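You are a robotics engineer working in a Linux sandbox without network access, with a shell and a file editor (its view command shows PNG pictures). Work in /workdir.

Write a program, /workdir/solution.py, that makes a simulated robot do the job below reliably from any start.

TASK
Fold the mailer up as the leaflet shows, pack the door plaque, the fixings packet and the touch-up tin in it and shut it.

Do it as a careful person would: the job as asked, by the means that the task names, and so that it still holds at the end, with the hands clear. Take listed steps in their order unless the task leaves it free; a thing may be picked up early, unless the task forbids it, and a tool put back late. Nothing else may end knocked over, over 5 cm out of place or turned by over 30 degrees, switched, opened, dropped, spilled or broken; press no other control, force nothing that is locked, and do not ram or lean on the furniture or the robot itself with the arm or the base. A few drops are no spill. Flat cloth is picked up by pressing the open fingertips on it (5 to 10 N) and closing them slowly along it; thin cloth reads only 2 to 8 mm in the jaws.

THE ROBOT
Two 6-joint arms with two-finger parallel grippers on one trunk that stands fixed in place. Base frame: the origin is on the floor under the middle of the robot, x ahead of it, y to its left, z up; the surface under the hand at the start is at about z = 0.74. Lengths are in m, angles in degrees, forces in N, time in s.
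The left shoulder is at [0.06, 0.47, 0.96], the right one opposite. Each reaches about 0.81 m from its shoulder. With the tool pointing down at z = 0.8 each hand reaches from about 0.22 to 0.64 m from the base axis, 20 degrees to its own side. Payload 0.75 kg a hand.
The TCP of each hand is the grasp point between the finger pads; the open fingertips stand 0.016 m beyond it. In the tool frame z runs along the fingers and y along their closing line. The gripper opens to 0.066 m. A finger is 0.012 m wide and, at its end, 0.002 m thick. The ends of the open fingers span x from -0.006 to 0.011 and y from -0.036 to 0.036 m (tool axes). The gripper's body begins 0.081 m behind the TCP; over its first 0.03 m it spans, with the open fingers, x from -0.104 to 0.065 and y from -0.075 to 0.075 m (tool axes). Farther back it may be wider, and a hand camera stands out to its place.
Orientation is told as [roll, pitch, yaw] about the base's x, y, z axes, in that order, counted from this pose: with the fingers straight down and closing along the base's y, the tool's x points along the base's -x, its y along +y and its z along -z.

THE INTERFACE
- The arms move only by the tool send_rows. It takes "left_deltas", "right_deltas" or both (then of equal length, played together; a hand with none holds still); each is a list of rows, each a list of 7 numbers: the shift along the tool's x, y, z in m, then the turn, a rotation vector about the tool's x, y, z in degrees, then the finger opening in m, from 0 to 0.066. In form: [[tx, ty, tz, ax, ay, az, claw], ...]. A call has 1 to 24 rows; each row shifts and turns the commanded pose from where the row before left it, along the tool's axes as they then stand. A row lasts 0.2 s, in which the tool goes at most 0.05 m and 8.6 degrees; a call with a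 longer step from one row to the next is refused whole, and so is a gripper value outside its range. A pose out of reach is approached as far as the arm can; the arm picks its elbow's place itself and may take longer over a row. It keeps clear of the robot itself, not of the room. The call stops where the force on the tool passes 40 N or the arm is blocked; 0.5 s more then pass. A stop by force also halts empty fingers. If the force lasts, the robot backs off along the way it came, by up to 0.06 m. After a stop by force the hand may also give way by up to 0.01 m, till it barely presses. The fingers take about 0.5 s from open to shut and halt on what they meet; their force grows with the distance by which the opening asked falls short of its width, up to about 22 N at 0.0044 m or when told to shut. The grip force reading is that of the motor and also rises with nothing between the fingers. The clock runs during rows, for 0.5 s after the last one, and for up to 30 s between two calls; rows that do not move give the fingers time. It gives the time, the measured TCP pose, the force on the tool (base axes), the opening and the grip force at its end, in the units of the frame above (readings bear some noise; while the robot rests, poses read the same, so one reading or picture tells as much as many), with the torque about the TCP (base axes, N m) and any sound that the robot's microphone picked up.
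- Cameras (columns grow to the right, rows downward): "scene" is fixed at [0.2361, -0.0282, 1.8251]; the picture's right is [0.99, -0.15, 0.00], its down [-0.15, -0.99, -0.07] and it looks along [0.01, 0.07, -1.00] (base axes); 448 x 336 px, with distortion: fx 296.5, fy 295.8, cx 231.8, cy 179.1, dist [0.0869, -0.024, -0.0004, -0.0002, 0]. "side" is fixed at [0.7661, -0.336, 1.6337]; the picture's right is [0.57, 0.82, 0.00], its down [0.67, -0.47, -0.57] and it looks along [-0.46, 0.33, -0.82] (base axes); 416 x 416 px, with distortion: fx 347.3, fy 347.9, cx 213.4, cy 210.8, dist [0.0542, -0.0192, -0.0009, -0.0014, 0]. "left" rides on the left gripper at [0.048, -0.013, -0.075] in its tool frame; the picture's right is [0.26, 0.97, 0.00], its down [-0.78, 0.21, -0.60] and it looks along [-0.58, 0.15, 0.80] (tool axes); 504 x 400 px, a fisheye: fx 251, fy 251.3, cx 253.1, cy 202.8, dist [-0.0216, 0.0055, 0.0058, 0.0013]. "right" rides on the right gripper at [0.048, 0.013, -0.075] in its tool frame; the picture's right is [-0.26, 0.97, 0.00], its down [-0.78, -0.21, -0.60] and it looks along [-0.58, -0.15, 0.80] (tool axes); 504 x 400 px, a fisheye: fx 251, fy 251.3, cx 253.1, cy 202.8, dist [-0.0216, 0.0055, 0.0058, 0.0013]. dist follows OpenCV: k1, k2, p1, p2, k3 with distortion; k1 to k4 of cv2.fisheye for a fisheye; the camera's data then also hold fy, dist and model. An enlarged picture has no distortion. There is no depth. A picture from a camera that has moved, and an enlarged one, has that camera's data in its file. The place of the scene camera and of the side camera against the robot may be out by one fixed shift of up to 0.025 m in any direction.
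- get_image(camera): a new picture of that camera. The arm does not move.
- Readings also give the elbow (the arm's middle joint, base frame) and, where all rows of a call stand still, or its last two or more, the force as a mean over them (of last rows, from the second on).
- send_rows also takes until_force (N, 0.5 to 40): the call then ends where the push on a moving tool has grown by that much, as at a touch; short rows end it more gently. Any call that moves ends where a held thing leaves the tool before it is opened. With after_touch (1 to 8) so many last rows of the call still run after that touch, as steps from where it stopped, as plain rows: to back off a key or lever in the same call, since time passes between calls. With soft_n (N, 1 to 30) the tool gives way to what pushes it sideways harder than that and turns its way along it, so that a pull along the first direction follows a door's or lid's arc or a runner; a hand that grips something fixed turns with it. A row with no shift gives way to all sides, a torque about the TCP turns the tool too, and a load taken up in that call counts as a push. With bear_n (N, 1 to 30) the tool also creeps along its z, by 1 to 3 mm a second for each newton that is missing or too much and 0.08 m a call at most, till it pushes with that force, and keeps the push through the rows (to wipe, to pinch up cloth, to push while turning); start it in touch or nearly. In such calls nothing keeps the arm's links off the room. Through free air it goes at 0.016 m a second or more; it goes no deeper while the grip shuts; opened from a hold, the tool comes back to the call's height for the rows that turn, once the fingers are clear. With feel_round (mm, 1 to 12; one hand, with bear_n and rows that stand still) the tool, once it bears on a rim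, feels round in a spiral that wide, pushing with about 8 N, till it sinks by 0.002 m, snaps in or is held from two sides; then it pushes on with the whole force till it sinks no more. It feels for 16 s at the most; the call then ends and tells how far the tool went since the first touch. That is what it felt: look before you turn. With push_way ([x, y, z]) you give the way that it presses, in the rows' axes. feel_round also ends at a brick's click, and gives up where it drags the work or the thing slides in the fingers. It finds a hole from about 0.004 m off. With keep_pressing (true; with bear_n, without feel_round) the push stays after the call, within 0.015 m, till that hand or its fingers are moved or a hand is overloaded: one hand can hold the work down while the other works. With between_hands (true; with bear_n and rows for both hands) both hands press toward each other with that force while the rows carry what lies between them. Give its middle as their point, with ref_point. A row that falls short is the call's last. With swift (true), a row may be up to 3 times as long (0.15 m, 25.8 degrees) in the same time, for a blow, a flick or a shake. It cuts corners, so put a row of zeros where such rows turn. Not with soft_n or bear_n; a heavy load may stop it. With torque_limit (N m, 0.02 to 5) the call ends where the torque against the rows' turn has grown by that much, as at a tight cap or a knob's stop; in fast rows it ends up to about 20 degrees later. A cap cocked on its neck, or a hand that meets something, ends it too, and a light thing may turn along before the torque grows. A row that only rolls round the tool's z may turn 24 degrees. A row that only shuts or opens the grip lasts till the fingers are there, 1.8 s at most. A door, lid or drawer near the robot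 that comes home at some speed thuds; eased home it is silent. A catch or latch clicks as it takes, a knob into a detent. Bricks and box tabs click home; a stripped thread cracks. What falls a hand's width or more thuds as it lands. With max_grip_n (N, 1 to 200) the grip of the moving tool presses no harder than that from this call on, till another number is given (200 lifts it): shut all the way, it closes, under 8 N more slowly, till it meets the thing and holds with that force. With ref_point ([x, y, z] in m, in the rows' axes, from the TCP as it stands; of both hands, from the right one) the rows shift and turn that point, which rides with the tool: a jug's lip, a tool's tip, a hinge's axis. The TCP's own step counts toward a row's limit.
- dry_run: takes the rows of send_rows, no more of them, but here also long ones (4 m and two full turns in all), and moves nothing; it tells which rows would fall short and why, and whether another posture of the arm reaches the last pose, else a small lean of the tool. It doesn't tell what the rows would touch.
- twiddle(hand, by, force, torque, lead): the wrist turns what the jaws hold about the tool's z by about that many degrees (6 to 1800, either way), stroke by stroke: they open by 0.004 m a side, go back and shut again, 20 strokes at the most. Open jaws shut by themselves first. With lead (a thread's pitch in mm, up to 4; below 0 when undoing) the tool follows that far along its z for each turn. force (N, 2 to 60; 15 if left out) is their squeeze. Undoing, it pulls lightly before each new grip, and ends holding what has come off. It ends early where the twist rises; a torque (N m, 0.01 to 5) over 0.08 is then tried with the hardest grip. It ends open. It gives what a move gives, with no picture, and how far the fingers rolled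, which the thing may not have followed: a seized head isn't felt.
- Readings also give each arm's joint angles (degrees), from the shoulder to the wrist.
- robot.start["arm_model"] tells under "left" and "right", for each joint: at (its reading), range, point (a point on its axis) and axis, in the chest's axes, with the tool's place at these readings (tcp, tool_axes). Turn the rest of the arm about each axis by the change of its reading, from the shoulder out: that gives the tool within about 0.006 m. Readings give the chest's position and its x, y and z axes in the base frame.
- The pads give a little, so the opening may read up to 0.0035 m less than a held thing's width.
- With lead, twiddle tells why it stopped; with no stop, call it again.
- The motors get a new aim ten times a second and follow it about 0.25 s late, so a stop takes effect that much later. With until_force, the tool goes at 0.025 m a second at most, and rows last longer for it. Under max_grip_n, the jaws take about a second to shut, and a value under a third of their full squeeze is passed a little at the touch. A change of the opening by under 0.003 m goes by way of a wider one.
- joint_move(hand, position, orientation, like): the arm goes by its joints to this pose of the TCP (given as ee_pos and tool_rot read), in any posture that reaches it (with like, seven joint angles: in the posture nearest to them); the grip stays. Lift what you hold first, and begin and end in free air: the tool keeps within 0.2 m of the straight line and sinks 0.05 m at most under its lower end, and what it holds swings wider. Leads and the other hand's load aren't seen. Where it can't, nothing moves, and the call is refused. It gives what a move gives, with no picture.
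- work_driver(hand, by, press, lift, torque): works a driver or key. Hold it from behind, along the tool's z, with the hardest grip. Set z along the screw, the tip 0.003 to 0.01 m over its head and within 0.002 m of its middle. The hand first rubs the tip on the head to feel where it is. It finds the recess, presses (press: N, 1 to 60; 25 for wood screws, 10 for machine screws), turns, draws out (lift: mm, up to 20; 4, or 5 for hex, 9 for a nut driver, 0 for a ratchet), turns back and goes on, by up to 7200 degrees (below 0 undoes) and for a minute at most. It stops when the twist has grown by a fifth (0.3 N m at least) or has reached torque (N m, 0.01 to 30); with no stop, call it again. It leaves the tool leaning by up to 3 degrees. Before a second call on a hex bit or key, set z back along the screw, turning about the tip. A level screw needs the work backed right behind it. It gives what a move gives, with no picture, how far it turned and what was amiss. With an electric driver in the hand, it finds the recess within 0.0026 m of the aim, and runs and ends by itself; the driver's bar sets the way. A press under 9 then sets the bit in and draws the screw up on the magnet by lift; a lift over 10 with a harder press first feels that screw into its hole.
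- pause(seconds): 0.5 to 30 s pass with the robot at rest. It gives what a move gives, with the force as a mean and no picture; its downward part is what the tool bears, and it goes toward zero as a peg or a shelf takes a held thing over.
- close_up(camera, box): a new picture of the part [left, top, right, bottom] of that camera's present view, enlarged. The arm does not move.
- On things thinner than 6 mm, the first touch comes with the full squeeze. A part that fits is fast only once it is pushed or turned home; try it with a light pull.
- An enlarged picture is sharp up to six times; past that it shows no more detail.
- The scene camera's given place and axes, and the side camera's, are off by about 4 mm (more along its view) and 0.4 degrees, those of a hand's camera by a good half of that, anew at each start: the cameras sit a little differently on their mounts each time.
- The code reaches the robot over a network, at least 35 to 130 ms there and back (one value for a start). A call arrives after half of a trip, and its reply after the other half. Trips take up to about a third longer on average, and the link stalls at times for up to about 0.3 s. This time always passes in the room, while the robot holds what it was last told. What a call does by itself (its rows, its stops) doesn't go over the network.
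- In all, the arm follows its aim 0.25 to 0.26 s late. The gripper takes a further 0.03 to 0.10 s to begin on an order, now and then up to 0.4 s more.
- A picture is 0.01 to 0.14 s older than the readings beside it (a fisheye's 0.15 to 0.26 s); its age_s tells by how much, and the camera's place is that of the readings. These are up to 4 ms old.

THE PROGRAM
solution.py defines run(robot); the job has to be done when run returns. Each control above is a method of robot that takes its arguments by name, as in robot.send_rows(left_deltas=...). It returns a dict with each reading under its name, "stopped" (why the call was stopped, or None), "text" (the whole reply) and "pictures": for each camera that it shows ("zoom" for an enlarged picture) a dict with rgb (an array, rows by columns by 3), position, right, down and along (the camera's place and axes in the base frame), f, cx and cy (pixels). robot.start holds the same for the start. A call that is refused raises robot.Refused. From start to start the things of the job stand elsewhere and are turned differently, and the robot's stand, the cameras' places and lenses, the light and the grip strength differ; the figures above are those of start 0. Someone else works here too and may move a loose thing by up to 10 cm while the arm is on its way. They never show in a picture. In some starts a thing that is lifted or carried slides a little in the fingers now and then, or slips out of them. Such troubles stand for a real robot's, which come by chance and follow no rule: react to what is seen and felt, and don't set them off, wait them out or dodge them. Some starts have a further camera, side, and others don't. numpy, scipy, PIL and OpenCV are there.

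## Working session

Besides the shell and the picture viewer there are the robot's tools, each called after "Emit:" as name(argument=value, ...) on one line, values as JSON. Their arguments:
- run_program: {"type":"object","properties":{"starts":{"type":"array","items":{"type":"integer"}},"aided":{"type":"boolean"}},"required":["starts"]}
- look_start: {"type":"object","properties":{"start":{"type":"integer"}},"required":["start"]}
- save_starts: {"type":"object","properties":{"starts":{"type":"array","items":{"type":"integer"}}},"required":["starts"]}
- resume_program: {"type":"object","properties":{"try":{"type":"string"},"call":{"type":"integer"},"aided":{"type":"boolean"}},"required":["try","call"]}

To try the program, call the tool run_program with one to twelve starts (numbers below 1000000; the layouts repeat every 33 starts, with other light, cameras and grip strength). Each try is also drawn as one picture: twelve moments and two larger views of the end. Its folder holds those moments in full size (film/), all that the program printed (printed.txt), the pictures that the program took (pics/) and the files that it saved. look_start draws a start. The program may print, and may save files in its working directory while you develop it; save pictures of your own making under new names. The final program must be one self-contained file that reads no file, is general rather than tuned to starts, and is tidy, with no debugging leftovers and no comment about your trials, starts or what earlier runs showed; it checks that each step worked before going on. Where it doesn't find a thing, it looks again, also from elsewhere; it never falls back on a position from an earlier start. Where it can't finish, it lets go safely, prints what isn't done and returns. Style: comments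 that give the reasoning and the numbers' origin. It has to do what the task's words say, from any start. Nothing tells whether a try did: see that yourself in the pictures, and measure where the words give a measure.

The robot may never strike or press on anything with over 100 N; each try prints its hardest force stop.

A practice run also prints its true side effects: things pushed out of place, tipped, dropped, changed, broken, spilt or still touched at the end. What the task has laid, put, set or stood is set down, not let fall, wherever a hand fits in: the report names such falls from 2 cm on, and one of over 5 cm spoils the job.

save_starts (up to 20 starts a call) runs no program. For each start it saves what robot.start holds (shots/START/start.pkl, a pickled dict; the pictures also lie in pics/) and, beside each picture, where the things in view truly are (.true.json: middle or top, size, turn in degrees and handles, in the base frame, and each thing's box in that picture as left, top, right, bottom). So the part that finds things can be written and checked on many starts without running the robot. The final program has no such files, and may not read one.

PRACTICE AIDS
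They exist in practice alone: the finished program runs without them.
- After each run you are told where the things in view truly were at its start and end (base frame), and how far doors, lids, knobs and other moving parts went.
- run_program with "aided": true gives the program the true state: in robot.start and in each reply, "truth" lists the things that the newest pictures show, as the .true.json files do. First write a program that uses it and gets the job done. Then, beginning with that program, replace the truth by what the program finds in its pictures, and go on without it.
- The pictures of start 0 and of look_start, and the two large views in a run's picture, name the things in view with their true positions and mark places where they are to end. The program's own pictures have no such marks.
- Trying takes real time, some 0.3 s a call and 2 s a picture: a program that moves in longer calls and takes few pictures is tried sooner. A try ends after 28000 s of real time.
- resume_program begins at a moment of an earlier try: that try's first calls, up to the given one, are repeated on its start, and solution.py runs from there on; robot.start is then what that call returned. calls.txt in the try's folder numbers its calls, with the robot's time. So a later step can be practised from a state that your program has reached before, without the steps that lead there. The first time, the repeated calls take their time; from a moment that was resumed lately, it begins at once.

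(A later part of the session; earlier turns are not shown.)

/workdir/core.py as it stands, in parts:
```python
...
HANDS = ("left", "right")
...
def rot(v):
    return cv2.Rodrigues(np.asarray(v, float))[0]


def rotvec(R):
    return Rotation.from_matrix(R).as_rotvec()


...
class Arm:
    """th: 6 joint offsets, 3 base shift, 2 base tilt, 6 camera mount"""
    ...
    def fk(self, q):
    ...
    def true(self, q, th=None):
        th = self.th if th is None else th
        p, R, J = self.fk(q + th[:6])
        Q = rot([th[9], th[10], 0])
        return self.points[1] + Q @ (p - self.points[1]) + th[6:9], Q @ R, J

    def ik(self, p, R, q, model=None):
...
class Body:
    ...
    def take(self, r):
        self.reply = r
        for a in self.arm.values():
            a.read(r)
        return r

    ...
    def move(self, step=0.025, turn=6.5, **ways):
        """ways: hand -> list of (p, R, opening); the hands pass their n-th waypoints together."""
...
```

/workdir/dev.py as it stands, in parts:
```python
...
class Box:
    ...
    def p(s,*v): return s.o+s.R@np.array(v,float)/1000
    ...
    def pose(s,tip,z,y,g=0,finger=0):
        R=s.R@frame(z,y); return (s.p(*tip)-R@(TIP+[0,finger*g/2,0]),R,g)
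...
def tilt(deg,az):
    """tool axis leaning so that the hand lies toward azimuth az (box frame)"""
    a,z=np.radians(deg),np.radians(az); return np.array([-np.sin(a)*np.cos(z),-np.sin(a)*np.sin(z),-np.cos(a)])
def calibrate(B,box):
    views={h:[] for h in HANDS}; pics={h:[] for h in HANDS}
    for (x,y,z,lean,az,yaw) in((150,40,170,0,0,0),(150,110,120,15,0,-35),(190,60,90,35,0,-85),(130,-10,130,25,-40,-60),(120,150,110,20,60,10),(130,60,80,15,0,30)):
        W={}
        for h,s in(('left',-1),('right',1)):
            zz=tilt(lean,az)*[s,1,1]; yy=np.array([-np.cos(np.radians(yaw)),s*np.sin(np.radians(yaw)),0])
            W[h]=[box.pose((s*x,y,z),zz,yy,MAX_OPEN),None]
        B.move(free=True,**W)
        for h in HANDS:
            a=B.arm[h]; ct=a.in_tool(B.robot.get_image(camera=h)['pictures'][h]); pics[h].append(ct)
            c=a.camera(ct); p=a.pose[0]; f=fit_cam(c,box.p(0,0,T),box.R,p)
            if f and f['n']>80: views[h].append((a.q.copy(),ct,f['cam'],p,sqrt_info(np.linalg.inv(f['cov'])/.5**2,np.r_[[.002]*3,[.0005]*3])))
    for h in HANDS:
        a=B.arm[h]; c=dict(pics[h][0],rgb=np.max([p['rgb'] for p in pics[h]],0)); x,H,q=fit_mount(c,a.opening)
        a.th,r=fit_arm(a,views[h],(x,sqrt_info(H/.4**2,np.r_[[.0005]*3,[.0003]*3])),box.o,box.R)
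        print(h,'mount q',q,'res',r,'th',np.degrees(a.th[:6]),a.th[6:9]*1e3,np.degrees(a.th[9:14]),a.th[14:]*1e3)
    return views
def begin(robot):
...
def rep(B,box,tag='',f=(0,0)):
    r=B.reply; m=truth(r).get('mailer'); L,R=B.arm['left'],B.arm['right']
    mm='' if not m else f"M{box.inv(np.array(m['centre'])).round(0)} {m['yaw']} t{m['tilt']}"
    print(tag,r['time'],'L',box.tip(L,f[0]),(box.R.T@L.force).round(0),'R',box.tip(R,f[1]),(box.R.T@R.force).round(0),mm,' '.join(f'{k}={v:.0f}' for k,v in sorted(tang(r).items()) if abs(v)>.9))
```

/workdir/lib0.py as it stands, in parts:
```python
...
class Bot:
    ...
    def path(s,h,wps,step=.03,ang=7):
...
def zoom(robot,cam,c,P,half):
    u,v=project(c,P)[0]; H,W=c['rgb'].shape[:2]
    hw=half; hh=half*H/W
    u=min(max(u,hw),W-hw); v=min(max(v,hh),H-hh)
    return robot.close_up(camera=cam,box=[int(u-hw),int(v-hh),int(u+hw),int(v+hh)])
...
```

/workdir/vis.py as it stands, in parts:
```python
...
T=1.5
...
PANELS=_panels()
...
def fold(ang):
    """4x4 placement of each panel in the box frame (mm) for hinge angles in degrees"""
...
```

```bash
cd /workdir; cat lib0.py; cat tools/mont.py tools/rect.py; ls runs runs/010*; ls view | head -80; ls cache; cat runs/010*/printed.txt | tail -30
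```

```text
import numpy as np, time
from scipy.spatial.transform import Rotation as Rot
np.set_printoptions(precision=4,suppress=True,linewidth=200)
R0=np.diag([-1.,1,-1])
def rpy2R(a): return Rot.from_euler('xyz',a,degrees=True).as_matrix()@R0
def R2rpy(R): return Rot.from_matrix(R@R0).as_euler('xyz',degrees=True)
class Bot:
    def __init__(s,robot):
        s.r=robot; s.last=robot.start
        s.cmd={h:[np.array(s.last[h+'_ee_pos']),rpy2R(s.last[h+'_tool_rot']),min(.066,s.last[h+'_opening'])] for h in('left','right')}
    def meas(s,h): return np.array(s.last[h+'_ee_pos']),rpy2R(s.last[h+'_tool_rot'])
    def path(s,h,wps,step=.03,ang=7):
        p,R,g=s.cmd[h]; out=[]
        for w in wps:
            p2=p if w[0] is None else np.array(w[0],float); R2=R if w[1] is None else w[1]; g2=g if len(w)<3 or w[2] is None else w[2]
            rv=Rot.from_matrix(R.T@R2).as_rotvec()
            n=int(max(1,np.ceil(np.linalg.norm(p2-p)/step),np.ceil(np.degrees(np.linalg.norm(rv))/ang)))
            for i in range(1,n+1): out.append((p+(p2-p)*i/n,R@Rot.from_rotvec(rv*i/n).as_matrix(),g2))
            p,R,g=p2,R2,g2
        return out
    def go(s,left=None,right=None,step=.03,ang=7,**kw):
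        P={h:s.path(h,w,step,ang) for h,w in(('left',left),('right',right)) if w}
        n=max(map(len,P.values()))
        for h in P: P[h]+= [P[h][-1]]*(n-len(P[h]))
        for k in range(0,n,24):
            a={}
            for h in P:
                p,R,g=s.cmd[h]; rows=[]
                for p2,R2,g2 in P[h][k:k+24]:
                    rows.append([*map(float,R.T@(p2-p)),*map(float,Rot.from_matrix(R.T@R2).as_rotvec(degrees=True)),float(g2)]); p,R,g=p2,R2,g2
                a[h+'_deltas']=rows; s.cmd[h]=[p,R,g]
            s.last=s.r.send_rows(**a,**kw)
            if s.last['stopped']:
                print('STOP',s.last['stopped'])
                if 'measured one' in s.last['stopped']:
                    for h in s.cmd: s.cmd[h][:2]=s.meas(h)
                break
        return s.last
    def show(s,tag=''):
        for h in('left','right'):
            p,R=s.meas(h); c=s.cmd[h]
            print(tag,h,'t',s.last['time'],'p',p,'err mm',((p-c[0])*1000).round(1),'rot err',Rot.from_matrix(R@c[1].T).as_rotvec(degrees=True).round(1),'F',s.last[h+'_wrist_force'],'open',s.last[h+'_opening'])
import cv2
def project(c,P):
    P=np.atleast_2d(P)-c['position']; x=P@c['right'];y=P@c['down'];z=P@c['along']
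    m=c.get('model'); fy=c.get('fy',c['f'])
    if m=='fisheye':
        r=np.hypot(x,y)+1e-12; th=np.arctan2(r,z); k=c['dist']
        d=th*(1+k[0]*th**2+k[1]*th**4+k[2]*th**6+k[3]*th**8); u,v=d*x/r,d*y/r
    else:
        u,v=x/z,y/z
        if m=='radial':
            k1,k2,p1,p2,k3=c['dist']; r2=u*u+v*v; s=1+k1*r2+k2*r2**2+k3*r2**3
            u,v=u*s+2*p1*u*v+p2*(r2+2*u*u),v*s+p1*(r2+2*v*v)+2*p2*u*v
    return np.stack([c['f']*u+c['cx'],fy*v+c['cy']],1)
def zoom(robot,cam,c,P,half):
    u,v=project(c,P)[0]; H,W=c['rgb'].shape[:2]
    hw=half; hh=half*H/W
    u=min(max(u,hw),W-hw); v=min(max(v,hh),H-hh)
    return robot.close_up(camera=cam,box=[int(u-hw),int(v-hh),int(u+hw),int(v+hh)])
def frame(z,y):
    z=np.array(z,float);z/=np.linalg.norm(z); y=np.array(y,float);y-=z*(y@z);y/=np.linalg.norm(y)
    return np.stack([np.cross(y,z),y,z],1)
def truth(r):
    return {t['name']:t for t in r.get('truth',[])}
def angs(r):
    T=truth(r); o=[]
    for n in sorted(T):
        if 'now' in T[n] and abs(T[n]['now'])>.4: o.append(f"{''.join(w[0] if w in('left','right','front','back') and len(n.split())>3 else w[:5] for w in n.split()[1:])}={T[n]['now']}")
    m=T.get('mailer',{})
    return f"{m.get('centre')} {m.get('yaw')} t{m.get('tilt')} "+' '.join(o)
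class MF:
    def __init__(s,r):
        m=truth(r)['mailer']; s.o=np.array([*m['centre'][:2],.740]); s.R=Rot.from_euler('z',m['yaw'],degrees=True).as_matrix()
    def p(s,x,y,z): return s.o+s.R@np.array([x,y,z])/1000
    def inv(s,p): return s.R.T@(p-s.o)*1000
    def pose(s,tip,z,y,g=0,finger=0):
        R=s.R@frame(z,y)
        return (s.p(*tip)-R@np.array([0,finger*g/2,.016]),R,g)
    def tip(s,b,h,finger=0):
        p,R=b.meas(h); return s.inv(p+R@np.array([0,finger*b.last[h+'_opening']/2,.016])).round(1)
import sys
from PIL import Image, ImageDraw
# mont.py out cols scale files...
out,cols,sc=sys.argv[1],int(sys.argv[2]),float(sys.argv[3]); fs=sys.argv[4:]
ims=[Image.open(f).convert('RGB') for f in fs]
ims=[im.resize((int(im.width*sc),int(im.height*sc)),Image.LANCZOS) for im in ims]
w=max(i.width for i in ims);h=max(i.height for i in ims)
W=Image.new('RGB',(w*min(cols,len(ims)),h*((len(ims)+cols-1)//cols)))
for i,(im,f) in enumerate(zip(ims,fs)):
    ImageDraw.Draw(im).text((3,3),f.split('/')[-1][:-4],fill=(255,255,0)); W.paste(im,(w*(i%cols),h*(i//cols)))
W.save(out)
import sys; sys.path.insert(0,'/workdir')
from lib0 import *
import json
def loadpic(f):
    c=json.load(open(f[:-4]+'.json')); c={k:(np.array(v) if isinstance(v,list) else v) for k,v in c.items()}
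    c['rgb']=cv2.imread(f)[:,:,::-1].copy(); return c
def rectify(c,o,ax,ay,xr,yr,ppm,grid=10,lab=20):
    xs=np.arange(xr[0],xr[1],1/ppm); ys=np.arange(yr[1],yr[0],-1/ppm)
    X,Y=np.meshgrid(xs,ys); P=o+(X.reshape(-1,1)*ax+Y.reshape(-1,1)*ay)/1000
    uv=project(c,P).astype(np.float32).reshape(*X.shape,2)
    im=cv2.remap(c['rgb'],uv[...,0],uv[...,1],cv2.INTER_CUBIC)
    if grid:
      ov=im.copy()
      for x in range(int(np.ceil(xr[0]/grid))*grid,int(xr[1]),grid):
        u=int(round((x-xr[0])*ppm)); cv2.line(ov,(u,0),(u,len(ys)),(0,255,255) if x%50 else (0,0,255),1)
        if x%lab==0: cv2.putText(im,str(x),(u,12),0,.4,(255,0,255)); cv2.putText(ov,str(x),(u,12),0,.4,(255,0,255))
      for y in range(int(np.ceil(yr[0]/grid))*grid,int(yr[1]),grid):
        v=int(round((yr[1]-y)*ppm)); cv2.line(ov,(0,v),(len(xs),v),(0,255,255) if y%50 else (0,0,255),1)
        if y%lab==0: cv2.putText(im,str(y),(0,v),0,.4,(255,0,255)); cv2.putText(ov,str(y),(0,v),0,.4,(255,0,255))
      im=cv2.addWeighted(im,.7,ov,.3,0)
    return im
runs:
003_start2
004_start27
005_start27
006_start27
007_start17
007_start27
008_start27
009_start17
009_start27
010_start27

runs/010_start27:
calls.txt
film
film.png
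pics
printed.txt
solution.py
a.png
scenes0.png
scenes1.png
scenes2.png
th_2649998.pkl
 5.7 L [-235.    -0.2   33.5] [-1.  2.  6.] R [39.5  1.1 29.8] [-3.  2.  4.] M[0. 0. 1.] -87.0 t0 
 6.9 L [-233.6   -1.3   11. ] [-6. -7.  6.] R [40.9 -0.4  9.3] [-3.  2.  5.] M[0. 0. 1.] -87.0 t0 
settled 10.9 L [-234.     1.2   10. ] [-3. -6.  4.] R [40.8 -1.5  8.3] [-11.   7.  -8.] M[0. 0. 1.] -87.0 t0 
down 12.1 L [-231.7   -0.3    0.9] [-6. -7.  7.] R [39.7 -1.4  3.9] [ 14. -10.  18.] M[-1.  0.  1.] -87.0 t0 
(229, 0) 13.0 L [-229.3   -0.1    0.5] [-9. -9.  7.] R [38.9 -0.8  3.7] [ 6. -4. 18.] M[-2.  1.  1.] -87.0 t0 
(226, 0) 13.7 L [-229.1   -0.     0.6] [-17. -11.  15.] R [38.8 -0.6  3.7] [ 6. -4. 18.] M[-2.  1.  1.] -87.0 t0 
(223, 0) 14.5 L [-229.2   -0.1    0.3] [-25. -17.  22.] R [38.7 -0.5  3.7] [ 6. -5. 17.] M[-2.  1.  1.] -87.0 t0 
(222, 2) 15.3 L [-228.4    0.7    0.8] [-15.   0.  -2.] R [38.7 -0.4  3.7] [ 8. -4. 19.] M[-2.  1.  1.] -87.0 t0 
(222, 4) 16.1 L [-228.5    1.3    0.8] [-10.   3.  -9.] R [38.8 -0.3  3.7] [ 7. -4. 18.] M[-2.  1.  1.] -87.0 t0 
(222, 6) 16.9 L [-228.6    1.4    3.9] [ -9.  -1. -10.] R [38.8 -0.3  3.8] [ 7. -4. 19.] M[-2.  1.  1.] -87.0 t0 outerL=1
(221, 10) 17.9 L [-228.4    1.7    6.6] [-10.   1. -10.] R [38.8 -0.1  3.8] [ 7. -4. 17.] M[-2.  2.  1.] -87.0 t0 outerL=2 topL=1
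(220, 15) 19.1 L [-227.3    1.7   12.2] [-12.  -1.  -9.] R [39.   0.   3.8] [ 8. -5. 18.] M[-2.  2.  1.] -87.0 t0 innerL=5 topL=5
(217, 25) 20.5 L [-224.7    2.    22.5] [-14.  -3.  -6.] R [39.   0.   3.7] [ 7. -4. 18.] M[-2.  2.  1.] -88.0 t0 innerL=10 topL=9
(210, 40) 22.3 L [-214.6    2.2   41.6] [-12.  -4.  -4.] R [39.   0.1  3.7] [ 6. -5. 17.] M[-2.  2.  1.] -88.0 t0 innerL=26 topL=13
(195, 60) 24.7 L [-194.     0.8   61.5] [ -1.  -2. -10.] R [38.9  0.   3.8] [ 6. -4. 17.] M[-2.  2.  1.] -88.0 t0 innerL=16 topL=-1
(175, 75) 27.1 L [-174.6    1.    76.6] [-1. -2. -9.] R [38.7  0.1  3.8] [ 6. -5. 17.] M[-2.  2.  1.] -88.0 t0 innerL=16 topL=-1
off 28.8 L [-258.2    0.4   81.3] [ 7.  9. -8.] R [38.6  0.1  3.8] [ 6. -3. 17.] M[-2.  2.  1.] -88.0 t0 innerL=16 topL=-1
```

View /workdir/start0/pics/000_side.png

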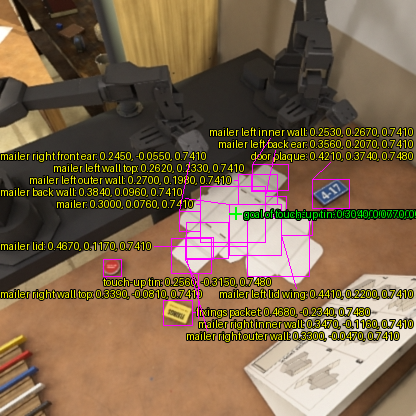

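```bash
cd /workdir; ls pics runs/*/pics | head -120; python3 -c "
import json
t=json.load(open('shots/27/pics/000_scene.true.json'))
for x in (t if isinstance(t,list) else t['things']): print(x)
" | cut -c1-420
```

```text
pics:

runs/003_start2/pics:
000_left.json
000_left.png
000_right.json
000_right.png
000_scene.json
000_scene.png
000_side.json
000_side.png
001_zoom.json
001_zoom.png
002_zoom.json
002_zoom.png
003_zoom.json
003_zoom.png
004_zoom.json
004_zoom.png
005_zoom.json
005_zoom.png
006_zoom.json
006_zoom.png
007_right.json
007_right.png

runs/004_start27/pics:
000_left.json
000_left.png
000_right.json
000_right.png
000_scene.json
000_scene.png
000_side.json
000_side.png
003_scene.json
003_scene.png
004_zoom.json
004_zoom.png
005_zoom.json
005_zoom.png
006_zoom.json
006_zoom.png
007_zoom.json
007_zoom.png
008_zoom.json
008_zoom.png
010_right.json
010_right.png
011_side.json
011_side.png
012_left.json
012_left.png

runs/005_start27/pics:
000_left.json
000_left.png
000_right.json
000_right.png
000_scene.json
000_scene.png
000_side.json
000_side.png
004_zoom.json
004_zoom.png
005_zoom.json
005_zoom.png
006_left.json
006_left.png
008_zoom.json
008_zoom.png
009_zoom.json
009_zoom.png
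010_left.json
010_left.png
013_zoom.json
013_zoom.png
014_zoom.json
014_zoom.png
015_left.json
015_left.png

runs/006_start27/pics:
000_left.json
000_left.png
000_right.json
000_right.png
000_scene.json
000_scene.png
000_side.json
000_side.png
002_scene.json
002_scene.png
010_right.json
010_right.png
018_right.json
018_right.png
019_zoom.json
019_zoom.png
025_right.json
025_right.png
026_zoom.json
026_zoom.png
032_right.json
032_right.png
033_zoom.json
033_zoom.png
035_scene.json
035_scene.png

runs/007_start17/pics:
000_left.json
000_left.png
000_right.json
000_right.png
000_scene.json
000_scene.png
000_side.json
000_side.png
002_left.json
{'name': 'mailer', 'centre': [0.324, -0.002, 0.741], 'size': [0.186, 0.108, 0.003], 'yaw': -87.0, 'tilt': 0, 'foot_top_z': [0.74, 0.743], 'box': [192, 158, 255, 207]}
{'name': 'door plaque', 'centre': [0.3, 0.336, 0.748], 'size': [0.11, 0.055, 0.016], 'yaw': 127.0, 'tilt': 0, 'foot_top_z': [0.74, 0.756], 'box': [110, 205, 146, 244]}
{'name': 'mailer inside', 'top': [0.328, -0.002, 0.743], 'size': [0.142, 0.081], 'yaw': -87.0}
{'name': 'fixings packet', 'centre': [0.381, -0.291, 0.748], 'size': [0.065, 0.04, 0.016], 'yaw': 132.0, 'tilt': 0, 'foot_top_z': [0.74, 0.756], 'box': [286, 127, 305, 149]}
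{'name': 'touch-up tin', 'centre': [0.486, -0.314, 0.748], 'size': [0.046, 0.046, 0.016], 'yaw': -162.0, 'tilt': 0, 'foot_top_z': [0.74, 0.756], 'box': [283, 104, 296, 117]}
{'name': 'mailer left back ear', 'centre': [0.403, 0.116, 0.741], 'handles': [[0.398, 0.134, 0.741]], 'moves': 'turns', 'axis': [1.0, 0.05, 0.0], 'pivot': [0.406, 0.092, 0.741], 'now': 0.0, 'shut_open': [90.0, 0.0], 'box': [174, 162, 193, 182]}
{'name': 'mailer left lid wing', 'centre': [0.49, 0.112, 0.741], 'handles': [[0.499, 0.137, 0.741]], 'moves': 'turns', 'axis': [1.0, 0.05, 0.0], 'pivot': [0.489, 0.088, 0.741], 'now': 0.0, 'shut_open': [90.0, 0.0], 'box': [167, 139, 188, 161]}
{'name': 'mailer left outer wall', 'centre': [0.317, 0.124, 0.741], 'moves': 'turns', 'axis': [1.0, 0.05, 0.0], 'pivot': [0.319, 0.091, 0.741], 'now': -0.0, 'shut_open': [90.0, 0.0], 'box': [174, 178, 205, 215]}
{'name': 'mailer left wall top', 'centre': [0.316, 0.16, 0.741], 'moves': 'turns', 'axis': [1.0, 0.05, 0.0], 'pivot': [0.316, 0.156, 0.741], 'now': 0.0, 'shut_open': [90.0, 0.0], 'box': [173, 187, 186, 215]}
{'name': 'mailer back wall', 'centre': [0.41, 0.002, 0.741], 'moves': 'turns', 'axis': [0.05, -1.0, 0.0], 'pivot': [0.378, 0.001, 0.741], 'now': -0.0, 'shut_open': [90.0, 0.0], 'box': [186, 142, 241, 178]}
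{'name': 'mailer left inner wall', 'centre': [0.314, 0.195, 0.741], 'handles': [[0.313, 0.219, 0.741]], 'moves': 'turns', 'axis': [1.0, 0.05, 0.0], 'pivot': [0.316, 0.163, 0.741], 'now': 0.0, 'shut_open': [90.0, 0.0], 'box': [155, 188, 184, 222]}
{'name': 'mailer lid', 'centre': [0.495, 0.006, 0.741], 'moves': 'turns', 'axis': [0.05, -1.0, 0.0], 'pivot': [0.443, 0.004, 0.741], 'now': -0.0, 'shut_open': [90.0, 0.0], 'box': [177, 117, 232, 161]}
{'name': 'mailer left front ear', 'centre': [0.233, 0.107, 0.741], 'handles': [[0.236, 0.126, 0.741]], 'moves': 'turns', 'axis': [1.0, 0.05, 0.0], 'pivot': [0.232, 0.083, 0.741], 'now': -0.0, 'shut_open': [90.0, 0.0], 'box': [192, 208, 212, 227]}
{'name': 'mailer tuck flap', 'centre': [0.576, 0.011, 0.741], 'handles': [[0.597, 0.012, 0.741]], 'moves': 'turns', 'axis': [0.05, -1.0, 0.0], 'pivot': [0.547, 0.009, 0.741], 'now': -0.0, 'shut_open': [90.0, 0.0], 'box': [177, 106, 218, 130]}
{'name': 'mailer front wall', 'centre': [0.238, -0.006, 0.741], 'moves': 'turns', 'axis': [-0.05, 1.0, 0.0], 'pivot': [0.27, -0.005, 0.741], 'now': 0.0, 'shut_open': [90.0, 0.0], 'box': [206, 186, 262, 225]}
{'name': 'mailer right back ear', 'centre': [0.414, -0.111, 0.741], 'handles': [[0.411, -0.13, 0.741]], 'moves': 'turns', 'axis': [-1.0, -0.05, 0.0], 'pivot': [0.415, -0.087, 0.741], 'now': 0.0, 'shut_open': [90.0, 0.0], 'box': [234, 140, 254, 157]}
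```

View /workdir/runs/010_start27/film.png

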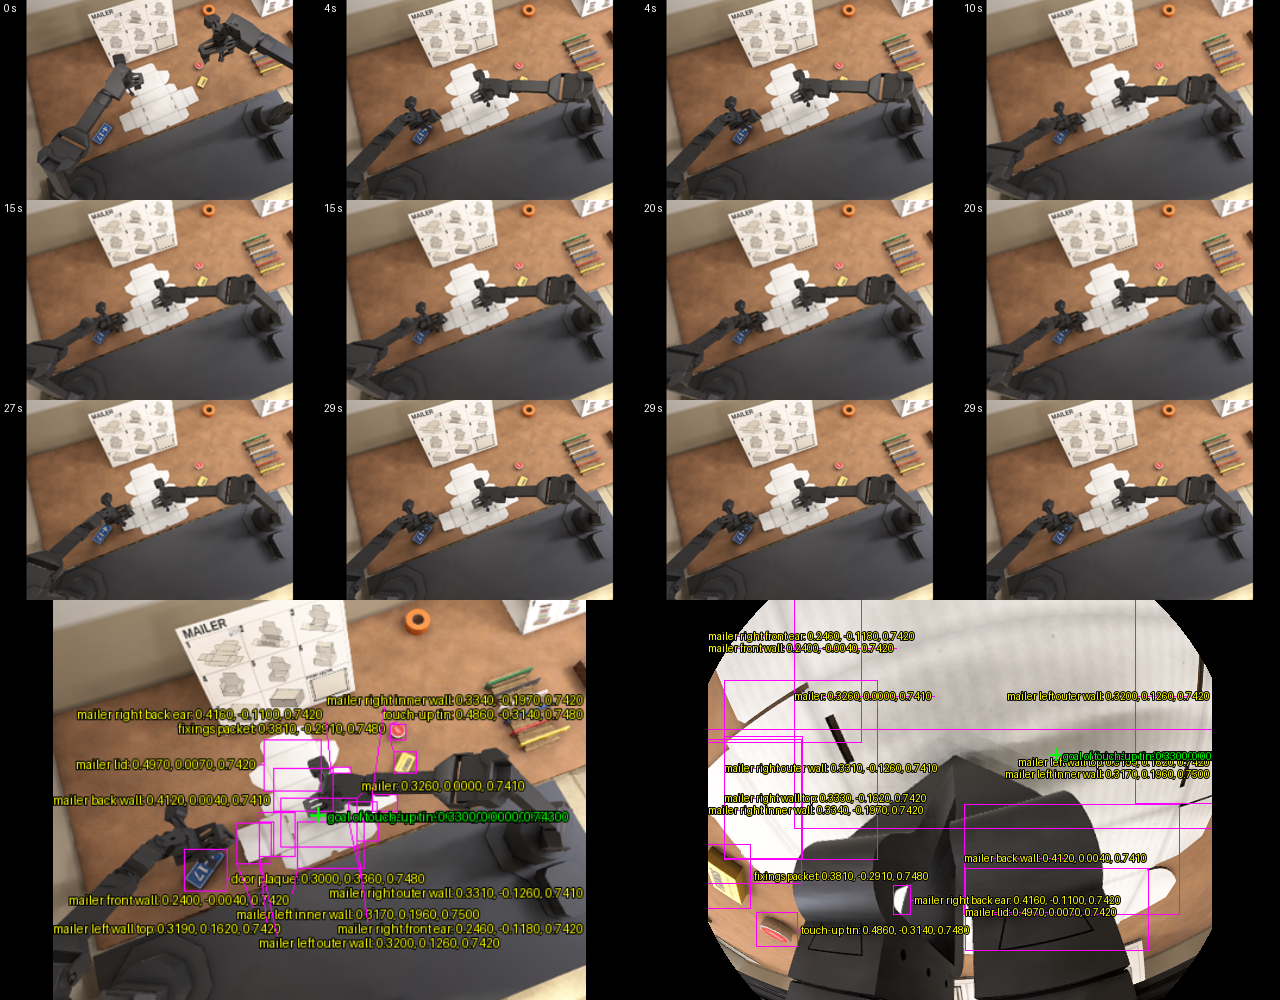

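```bash
cd /workdir; python3 tools/mont.py view/a.png 3 1.0 runs/003_start2/pics/00[1-6]_zoom.png
```

```text
(no output)
```

View /workdir/view/a.png

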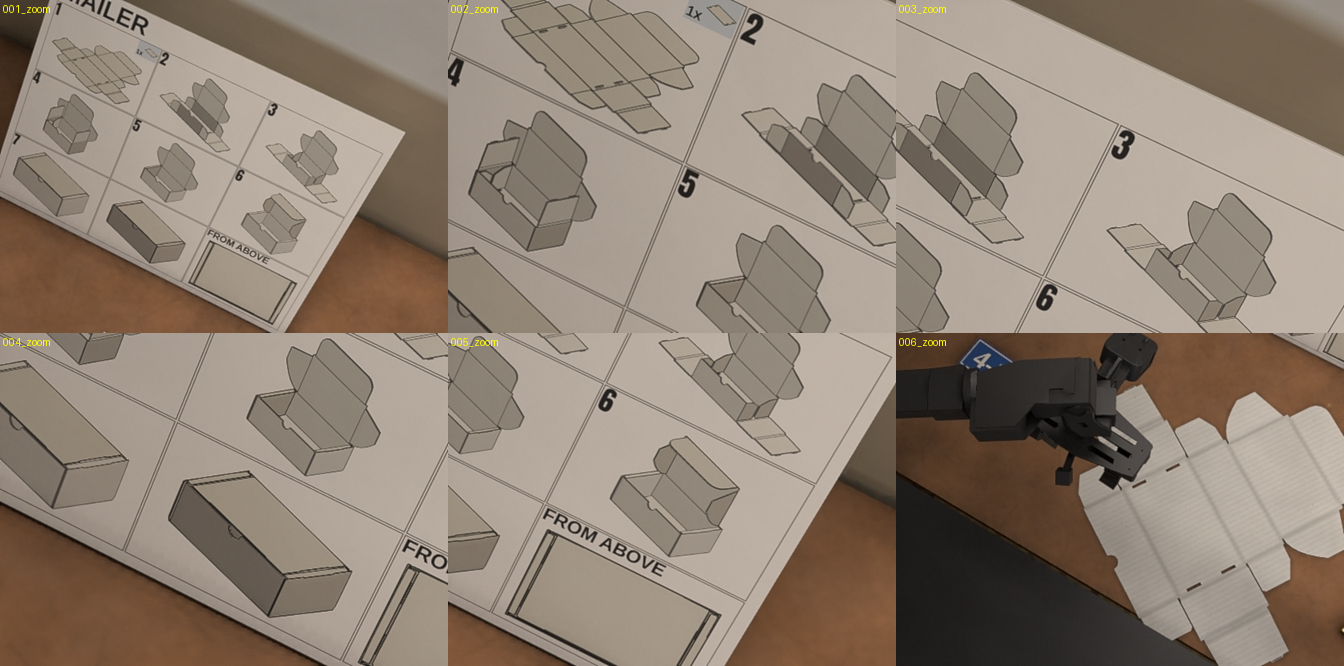

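```bash
cd /workdir; cat >> dev.py <<'EOF'
def arc(H,u,th,r,t=0):
    """point of a flap with hinge point H, flat direction u (box frame): th degrees up, r along it, t off its mid-plane (inner side +)"""
    a=np.radians(th); u=np.array([*u,0.]); z=np.array([0,0,1.])
    return np.array([*H,1.5])+r*(u*np.cos(a)+z*np.sin(a))+t*(z*np.cos(a)-u*np.sin(a))
EOF
cat > solution.py <<'EOF'
import sys; sys.path.insert(0,'/workdir')
from dev import *
def run(robot):
    B,box=begin(robot); sd=robot.start['pictures']['side']
    g=.06; f=(0,-1)
    L=lambda h:box.pose((-5,35,h),tilt(25,160),[0,-1,0])
    R=lambda p:box.pose(p,tilt(20,-90),[0,1,0],g,-1)
    A=lambda th,r,t=0:R(arc((25,-54),(0,-1),th,r,t))
    B.move(left=[L(100),L(30)],right=[R((25,-125,100)),R((25,-125,30))],free=True); robot.get_image(camera='scene'); robot.get_image(camera='side')
    B.move(left=[L(10)],right=[R((25,-124,8))],step=.01,free=True); rep(B,box,'',f)
    B.move(left=[L(-5)],right=[R((25,-123,1.5))],step=.005); rep(B,box,'down',f)
    B.move(right=[A(0,61)],step=.003); rep(B,box,'in',f)
    B.move(right=[A(t,61) for t in range(3,21,3)]); rep(B,box,'20',f)
    B.move(right=[A(t,61) for t in range(25,46,5)]); rep(B,box,'45',f); zoom(robot,'side',sd,box.p(0,-60,30),70)
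    B.move(right=[A(45,72)],step=.005); rep(B,box,'off',f)
    B.move(right=[A(25,72),A(12,72)]); rep(B,box,'low',f)
    B.move(right=[R((25,-110,15)),R((25,-90,25))],step=.008); rep(B,box,'under',f)
    for th in(70,90,105,120):
        B.move(right=[A(th,45,-1.5)],step=.008); rep(B,box,th,f)
        B.move(right=[A(th-30,45,-1.5)],step=.008); rep(B,box,'  back',f)
        if th==105:
            B.take(robot.pause(seconds=15)); rep(B,box,'  wait',f)
    zoom(robot,'side',sd,box.p(0,-60,30),70)
    # without holding
    B.move(left=[L(100)]); rep(B,box,'free',f)
    B.move(right=[A(135,50,-1.5)],step=.008); rep(B,box,135,f)
    B.move(right=[A(90,50,-1.5)],step=.008); rep(B,box,'  back',f)
    B.take(robot.pause(seconds=30)); rep(B,box,'  wait',f)
    robot.get_image(camera='scene')
EOF
```

```text
(no output)
```

Emit:
run_program(starts=[27], aided=true)

```text
start 27: the program crashed; ended at 1 s after 1 calls; force stops 0; side effects: none; picture: runs/011_start27/film.png
truly, at the start (base frame, m): mailer middle [0.324, -0.002, 0.741], turned -87.0 degrees; door plaque middle [0.3, 0.336, 0.748], turned 127.0 degrees; mailer inside top [0.328, -0.002, 0.743], turned -87.0 degrees; fixings packet middle [0.381, -0.291, 0.748], turned 132.0 degrees; touch-up tin middle [0.486, -0.314, 0.748], turned -162.0 degrees; mailer left back ear middle [0.403, 0.116, 0.741], turned to 0.0 degrees (shut 90.0, open 0.0); mailer left lid wing middle [0.49, 0.112, 0.741], turned to 0.0 degrees (shut 90.0, open 0.0); mailer left outer wall middle [0.317, 0.124, 0.741], turned to -0.0 degrees (shut 90.0, open 0.0); mailer left wall top middle [0.316, 0.16, 0.741], turned to 0.0 degrees (shut 90.0, open 0.0); mailer back wall middle [0.41, 0.002, 0.741], turned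 to -0.0 degrees (shut 90.0, open 0.0); mailer left inner wall middle [0.314, 0.195, 0.741], turned to 0.0 degrees (shut 90.0, open 0.0); mailer lid middle [0.495, 0.006, 0.741], turned to -0.0 degrees (shut 90.0, open 0.0); mailer left front ear middle [0.233, 0.107, 0.741], turned to -0.0 degrees (shut 90.0, open 0.0); mailer tuck flap middle [0.576, 0.011, 0.741], turned to -0.0 degrees (shut 90.0, open 0.0); mailer front wall middle [0.238, -0.006, 0.741], turned to 0.0 degrees (shut 90.0, open 0.0); mailer right back ear middle [0.414, -0.111, 0.741], turned to 0.0 degrees (shut 90.0, open 0.0)
truly, at the end (base frame, m): mailer middle [0.324, -0.002, 0.741], turned -87.0 degrees; door plaque middle [0.3, 0.336, 0.748], turned 127.0 degrees; mailer inside top [0.328, -0.002, 0.743], turned -87.0 degrees; fixings packet middle [0.381, -0.291, 0.748], turned 132.0 degrees; touch-up tin middle [0.486, -0.314, 0.748], turned -162.0 degrees; mailer right inner wall middle [0.334, -0.199, 0.741], turned to 0.0 degrees (shut 90.0, open 0.0); mailer left inner wall middle [0.314, 0.195, 0.741], turned to 0.0 degrees (shut 90.0, open 0.0); mailer right wall top middle [0.332, -0.164, 0.741], turned to 0.0 degrees (shut 90.0, open 0.0); mailer left wall top middle [0.316, 0.16, 0.741], turned to 0.0 degrees (shut 90.0, open 0.0); mailer right outer wall middle [0.33, -0.128, 0.741], turned to -0.0 degrees (shut 90.0, open 0.0); mailer left outer wall middle [0.317, 0.124, 0.741], turned to -0.0 degrees (shut 90.0, open 0.0); mailer left back ear middle [0.403, 0.116, 0.741], turned to 0.0 degrees (shut 90.0, open 0.0); mailer right front ear middle [0.244, -0.12, 0.741], turned to -0.0 degrees (shut 90.0, open 0.0); mailer right back ear middle [0.414, -0.111, 0.741],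 turned to 0.0 degrees (shut 90.0, open 0.0); mailer left front ear middle [0.233, 0.107, 0.741], turned to -0.0 degrees (shut 90.0, open 0.0); mailer left lid wing middle [0.49, 0.112, 0.741], turned to 0.0 degrees (shut 90.0, open 0.0)
truly, parts that move: mailer left back ear turns from 90 (shut) to 0 (open) degrees: 0 at the start, 0 to 0 on the way, 0 at the end; mailer left lid wing turns from 90 (shut) to 0 (open) degrees: 0 at the start, 0 to 0 on the way, 0 at the end; mailer left outer wall turns from 90 (shut) to 0 (open) degrees: -0 at the start, -0 to -0 on the way, -0 at the end; mailer left wall top turns from 90 (shut) to 0 (open) degrees: 0 at the start, 0 to 0 on the way, 0 at the end; mailer back wall turns from 90 (shut) to 0 (open) degrees: -0 at the start, -0 to -0 on the way, -0 at the end; mailer left inner wall turns from 90 (shut) to 0 (open) degrees: 0 at the start, 0 to 0 on the way, 0 at the end; mailer lid turns from 90 (shut) to 0 (open) degrees: -0 at the start, -0 to -0 on the way, -0 at the end; mailer left front ear turns from 90 (shut) to 0 (open) degrees: -0 at the start, -0 to -0 on the way, -0 at the end
Traceback (most recent call last):
  File "solution.py", line 9, in run
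    B.move(left=[L(100),L(30)],right=[R((25,-125,100)),R((25,-125,30))],free=True); robot.get_image(camera='scene'); robot.get_image(camera='side')
    ~~~~~~^^^^^^^^^^^^^^^^^^^^^^^^^^^^^^^^^^^^^^^^^^^^^^^^^^^^^^^^^^^^^^^^^^^^^^^^
  File "/workdir/core.py", line 214, in move
    raise Trouble(f"the {h} hand cannot reach {np.round(p + dp * k / n, 3)} {q if q is None else np.degrees(q).round()}")
core.Trouble: the right hand cannot reach [ 0.22 -0.04  0.87] [ 78.  26.  95. -25.  56. 176.]
```

```bash
cd /workdir; cat > chk.py <<'EOF'
"""offline reach / clearance checks"""
from dev import *
from scipy.spatial import cKDTree
def boxpts(x,y,z,d=5):
    g=[np.linspace(a,b,max(2,int((b-a)/d)+1)) for a,b in(x,y,z)]
    P=np.stack(np.meshgrid(*g),-1).reshape(-1,3)
    on=np.any([(P[:,i]==g[i][0])|(P[:,i]==g[i][-1]) for i in range(3)],0); return P[on]
def finger():
    P=[]
    for h in np.r_[0:30:2,30:85:4]:
        w=np.interp(h,[0,46,60,85],[4.7,19.5,27,27]); cx=np.interp(h,[0,46],[3,1.5])
        yi=np.interp(h,[0,60,85],[0,6,6]); yo=np.interp(h,[0,47,55,85],[2.1,24,25.5,25.5]); wo=np.interp(h,[0,31,60,85],[4.7,12,20,20])
        for t in np.linspace(-1,1,7): P+=[[cx+t*w,yi,16.3-h],[cx+t*wo,yo,16.3-h]]
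        for s in(1,-1):
            for t in(.33,.66): P.append([cx+s*(w+(wo-w)*t),yi+(yo-yi)*t,16.3-h])
    return np.array(P)
FING=finger()
def BODY(h):
    s=-1 if h=='left' else 1
    return np.vstack([boxpts((-20,20),(-73,73),(-105,-72),7),boxpts((42,65),(s*13-14,s*13+14),(-95,-64),7),boxpts((20,55),(-10,10),(-120,-95),9),
      boxpts((-104,-55),(-23,23),(-135,-84),8),boxpts((-60,-20),(-20,20),(-150,-110),9),boxpts((-30,30),(-38,38),(-200,-105),10)])
BODYS={h:BODY(h) for h in HANDS}
def handpts(h,p,R,g):
    F=FING+[0,g*500,0]; return p+np.vstack([F,F*[1,-1,1],BODYS[h]])@R.T/1000
TIPMASK=np.r_[FING[:,2]>12,FING[:,2]>12,np.zeros(len(BODYS['left']),bool)]
def paneldist(P,ang):
    """P in box frame mm -> {panel: signed clearance of each point}"""
    out={}
    for k,M in fold(ang).items():
        Q=(P-[0,0,1.5]-M[:3,3])@M[:3,:3]; poly=PANELS[k]['poly']; a=poly; b=np.roll(poly,-1,0); e=b-a
        d=Q[:,None,:2]-a; t=np.clip((d*e).sum(2)/(e*e).sum(1),0,1); dist=np.linalg.norm(d-t[...,None]*e,axis=2).min(1)
        cr=((a[:,1]>Q[:,None,1])!=(b[:,1]>Q[:,None,1]))&(Q[:,None,0]<e[:,0]*(Q[:,None,1]-a[:,1])/np.where(e[:,1]==0,1e-9,e[:,1])+a[:,0])
        ins=cr.sum(1)%2==1; dz=np.abs(Q[:,2])-1.5
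        out[k]=np.where(ins,dz,np.hypot(dist,np.maximum(dz,0)))
    return out
START=pickle.load(open('/workdir/shots/27/start.pkl','rb'))
ARMS={h:Arm(h,START) for h in HANDS}
def check(box,ang,tag='',near=8,q0=None,**poses):
    s=f'{tag:10s}'; P={}
    for h,(p,R,g) in poses.items():
        a=ARMS[h]; q=a.q
        p0,R0,_=a.fk(q); dr=rotvec(R0.T@R)
        for t in np.linspace(0,1,8)[1:]:
            if q is not None: q=a.ik(p0+(p-p0)*t,R0@rot(dr*t),q)
        s+=f' {h[0].upper()}:'+('NOIK' if q is None else str(np.degrees(q).round().astype(int).tolist()).replace(' ','')+('LIM' if np.any(q<a.limits[:,0]+.05)|np.any(q>a.limits[:,1]-.05) else ''))
        W=handpts(h,p,R,g); P[h]=(W-box.o)@box.R*1000
        s+=f' lowbody{P[h][2*len(FING):,2].min():.0f}'
        for k,d in paneldist(P[h],ang).items():
            m=d[~TIPMASK].min()
            if m<near and not (k=='floor' and m>3): s+=f' {k}={m:.0f}'
    if len(P)==2: s+=f' | hands {cKDTree(P["left"]).query(P["right"])[0].min():.0f}'
    print(s); return P
def picture(scenes,out='/workdir/view/a.png',sc=.9):
    rows=[]
    for P,ang in scenes:
        ims=[]
        for u,v,o in(((1,0,0),(0,1,0),(270,290)),((1,0,0),(0,0,1),(270,400)),((0,1,0),(0,0,1),(240,400))):
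            im=np.full((int(440*sc),int(540*sc),3),255,np.uint8); pr=lambda Q:(np.stack([Q@u+o[0],o[1]-Q@v],1)*sc).astype(int)
            for h,c in(('left',(200,120,0)),('right',(0,120,230))):
                for x,y in pr(P[h]) if h in P else []: cv2.circle(im,(int(x),int(y)),1,c,-1)
            for k,M in fold(ang).items():
                Q=np.c_[PANELS[k]['poly'],np.zeros(len(PANELS[k]['poly']))]@M[:3,:3].T+M[:3,3]+[0,0,1.5]; cv2.polylines(im,[pr(Q).astype(np.int32)],True,(0,0,0),1,cv2.LINE_AA)
            ims.append(im)
        rows.append(np.hstack(ims))
    cv2.imwrite(out,np.vstack(rows))
EOF
cat > /tmp/t.py <<'EOF'
import sys; sys.path.insert(0,'/workdir')
from chk import *
print(np.degrees(ARMS['right'].limits).T, np.degrees(ARMS['left'].limits).T)
print([ (np.round(p,3)) for p in ARMS['right'].points], np.degrees(ARMS['right'].at))
box=Box(.34,0,-np.pi/2); g=.06
S=[]
for yl,yr,fr in(([0,-1,0],[0,1,0],-1),([0,1,0],[0,-1,0],1),([-1,0,0],[0,-1,0],1)):
  for th in(0,105):
    P=check(box,{'front':th},str(th),left=box.pose((-5,35,3),tilt(25,160),yl),right=box.pose(arc((25,-54),(0,-1),th,64 if th<50 else 45,-1.5),tilt(20,-90),yr,g,fr))
  S.append((P,{'front':th}))
picture(S)
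EOF
python3 /tmp/t.py
```

```text
[[-175. -104.    2. -175. -105. -175.]
 [ 175.   70.  178.  175.  126.  175.]] [[-175. -104.    2. -175. -105. -175.]
 [ 175.   70.  178.  175.  126.  175.]]
[array([ 0.06, -0.47,  0.91]), array([ 0.06, -0.47,  0.96]), array([ 0.12, -0.43,  1.26]), array([ 0.29, -0.32,  1.26]), array([ 0.37, -0.26,  1.26]), array([ 0.37, -0.26,  1.16])] [33.56  2.73 86.1  -0.03 91.8  33.42]
0          L:[47,49,76,31,47,116] lowbody48 floor=2 R:[75,39,93,-27,46,184]LIM lowbody68 front=3 | hands 49
105        L:[47,49,76,31,47,116] lowbody48 floor=2 R:[67,37,86,-24,51,171] lowbody114 front=4 | hands 11
0          L:[48,50,74,30,48,-63] lowbody51 floor=2 R:[75,40,92,-27,47,4] lowbody68 front=3 | hands 40
105        L:[48,50,74,30,48,-63] lowbody51 floor=2 R:[67,38,84,-23,52,-9] lowbody114 front=4 | hands 8
0          L:[47,50,74,30,48,30] lowbody51 floor=3 R:[75,40,92,-27,47,4] lowbody68 front=3 | hands 46
105        L:[47,50,74,30,48,30] lowbody51 floor=3 R:[67,38,84,-23,52,-9] lowbody114 front=4 | hands 16
```

View /workdir/view/a.png

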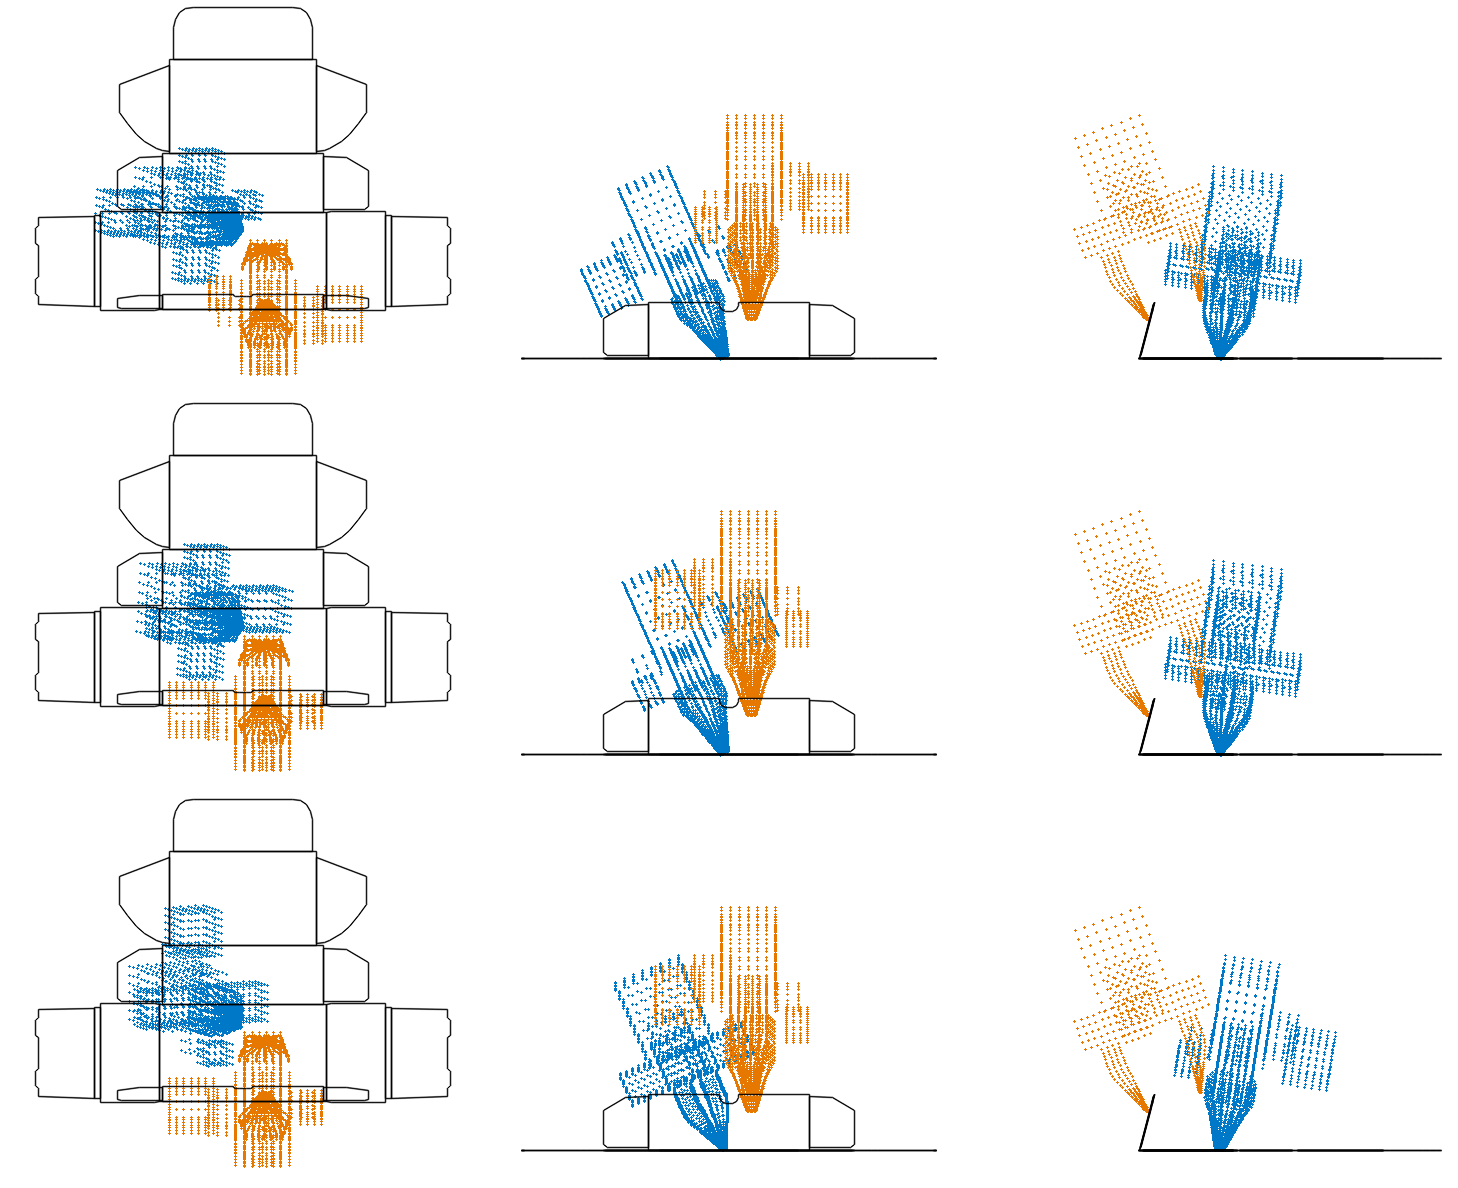

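```bash
cd /workdir; cat > solution.py <<'EOF'
import sys; sys.path.insert(0,'/workdir')
from dev import *
def run(robot):
    B,box=begin(robot); sd=robot.start['pictures']['side']
    g=.05; f=(0,1)
    L=lambda h:box.pose((-5,35,h),tilt(25,160),[-1,0,0])
    R=lambda p,l=20:box.pose(p,tilt(l,-90),[0,-1,0],g,1)
    A=lambda th,r,t=0:R(arc((25,-54),(0,-1),th,r,t))
    A2=lambda th,r,t=0:R(arc((65,-54),(0,-1),th,r,t),35)
    B.move(left=[L(100),L(30)],right=[R((25,-125,100)),R((25,-125,30))],free=True); robot.get_image(camera='scene'); robot.get_image(camera='side')
    B.move(left=[L(10)],right=[R((25,-124,8))],step=.01,free=True); rep(B,box,'',f)
    B.move(left=[L(-5)],right=[R((25,-123,1.5))],step=.005); rep(B,box,'down',f)
    B.move(right=[A(0,61)],step=.003); rep(B,box,'in',f)
    B.move(right=[A(t,61) for t in range(3,21,3)]); rep(B,box,'20',f)
    B.move(right=[A(t,61) for t in range(25,46,5)]); rep(B,box,'45',f); zoom(robot,'side',sd,box.p(0,-60,30),70)
    B.move(right=[A(45,72)],step=.005); rep(B,box,'off',f)
    B.move(right=[A(25,72),R((65,-125,15))]); rep(B,box,'low',f)
    B.move(right=[R((65,-110,15)),R((65,-90,25),30)],step=.008); rep(B,box,'under',f)
    for th in(70,90,105,120):
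        B.move(right=[A2(th,45,-1.5)],step=.008); rep(B,box,th,f)
        B.move(right=[A2(th-30,45,-1.5)],step=.008); rep(B,box,'  back',f)
        if th==105:
            B.take(robot.pause(seconds=15)); rep(B,box,'  wait',f)
    zoom(robot,'side',sd,box.p(0,-60,30),70)
    # without holding
    B.move(left=[L(100),box.pose((-150,35,120),tilt(25,160),[-1,0,0])]); rep(B,box,'free',f)
    B.move(right=[A2(135,50,-1.5)],step=.008); rep(B,box,135,f)
    B.move(right=[A2(90,50,-1.5)],step=.008); rep(B,box,'  back',f)
    B.take(robot.pause(seconds=30)); rep(B,box,'  wait',f)
    robot.get_image(camera='scene')
EOF
```

```text
(no output)
```

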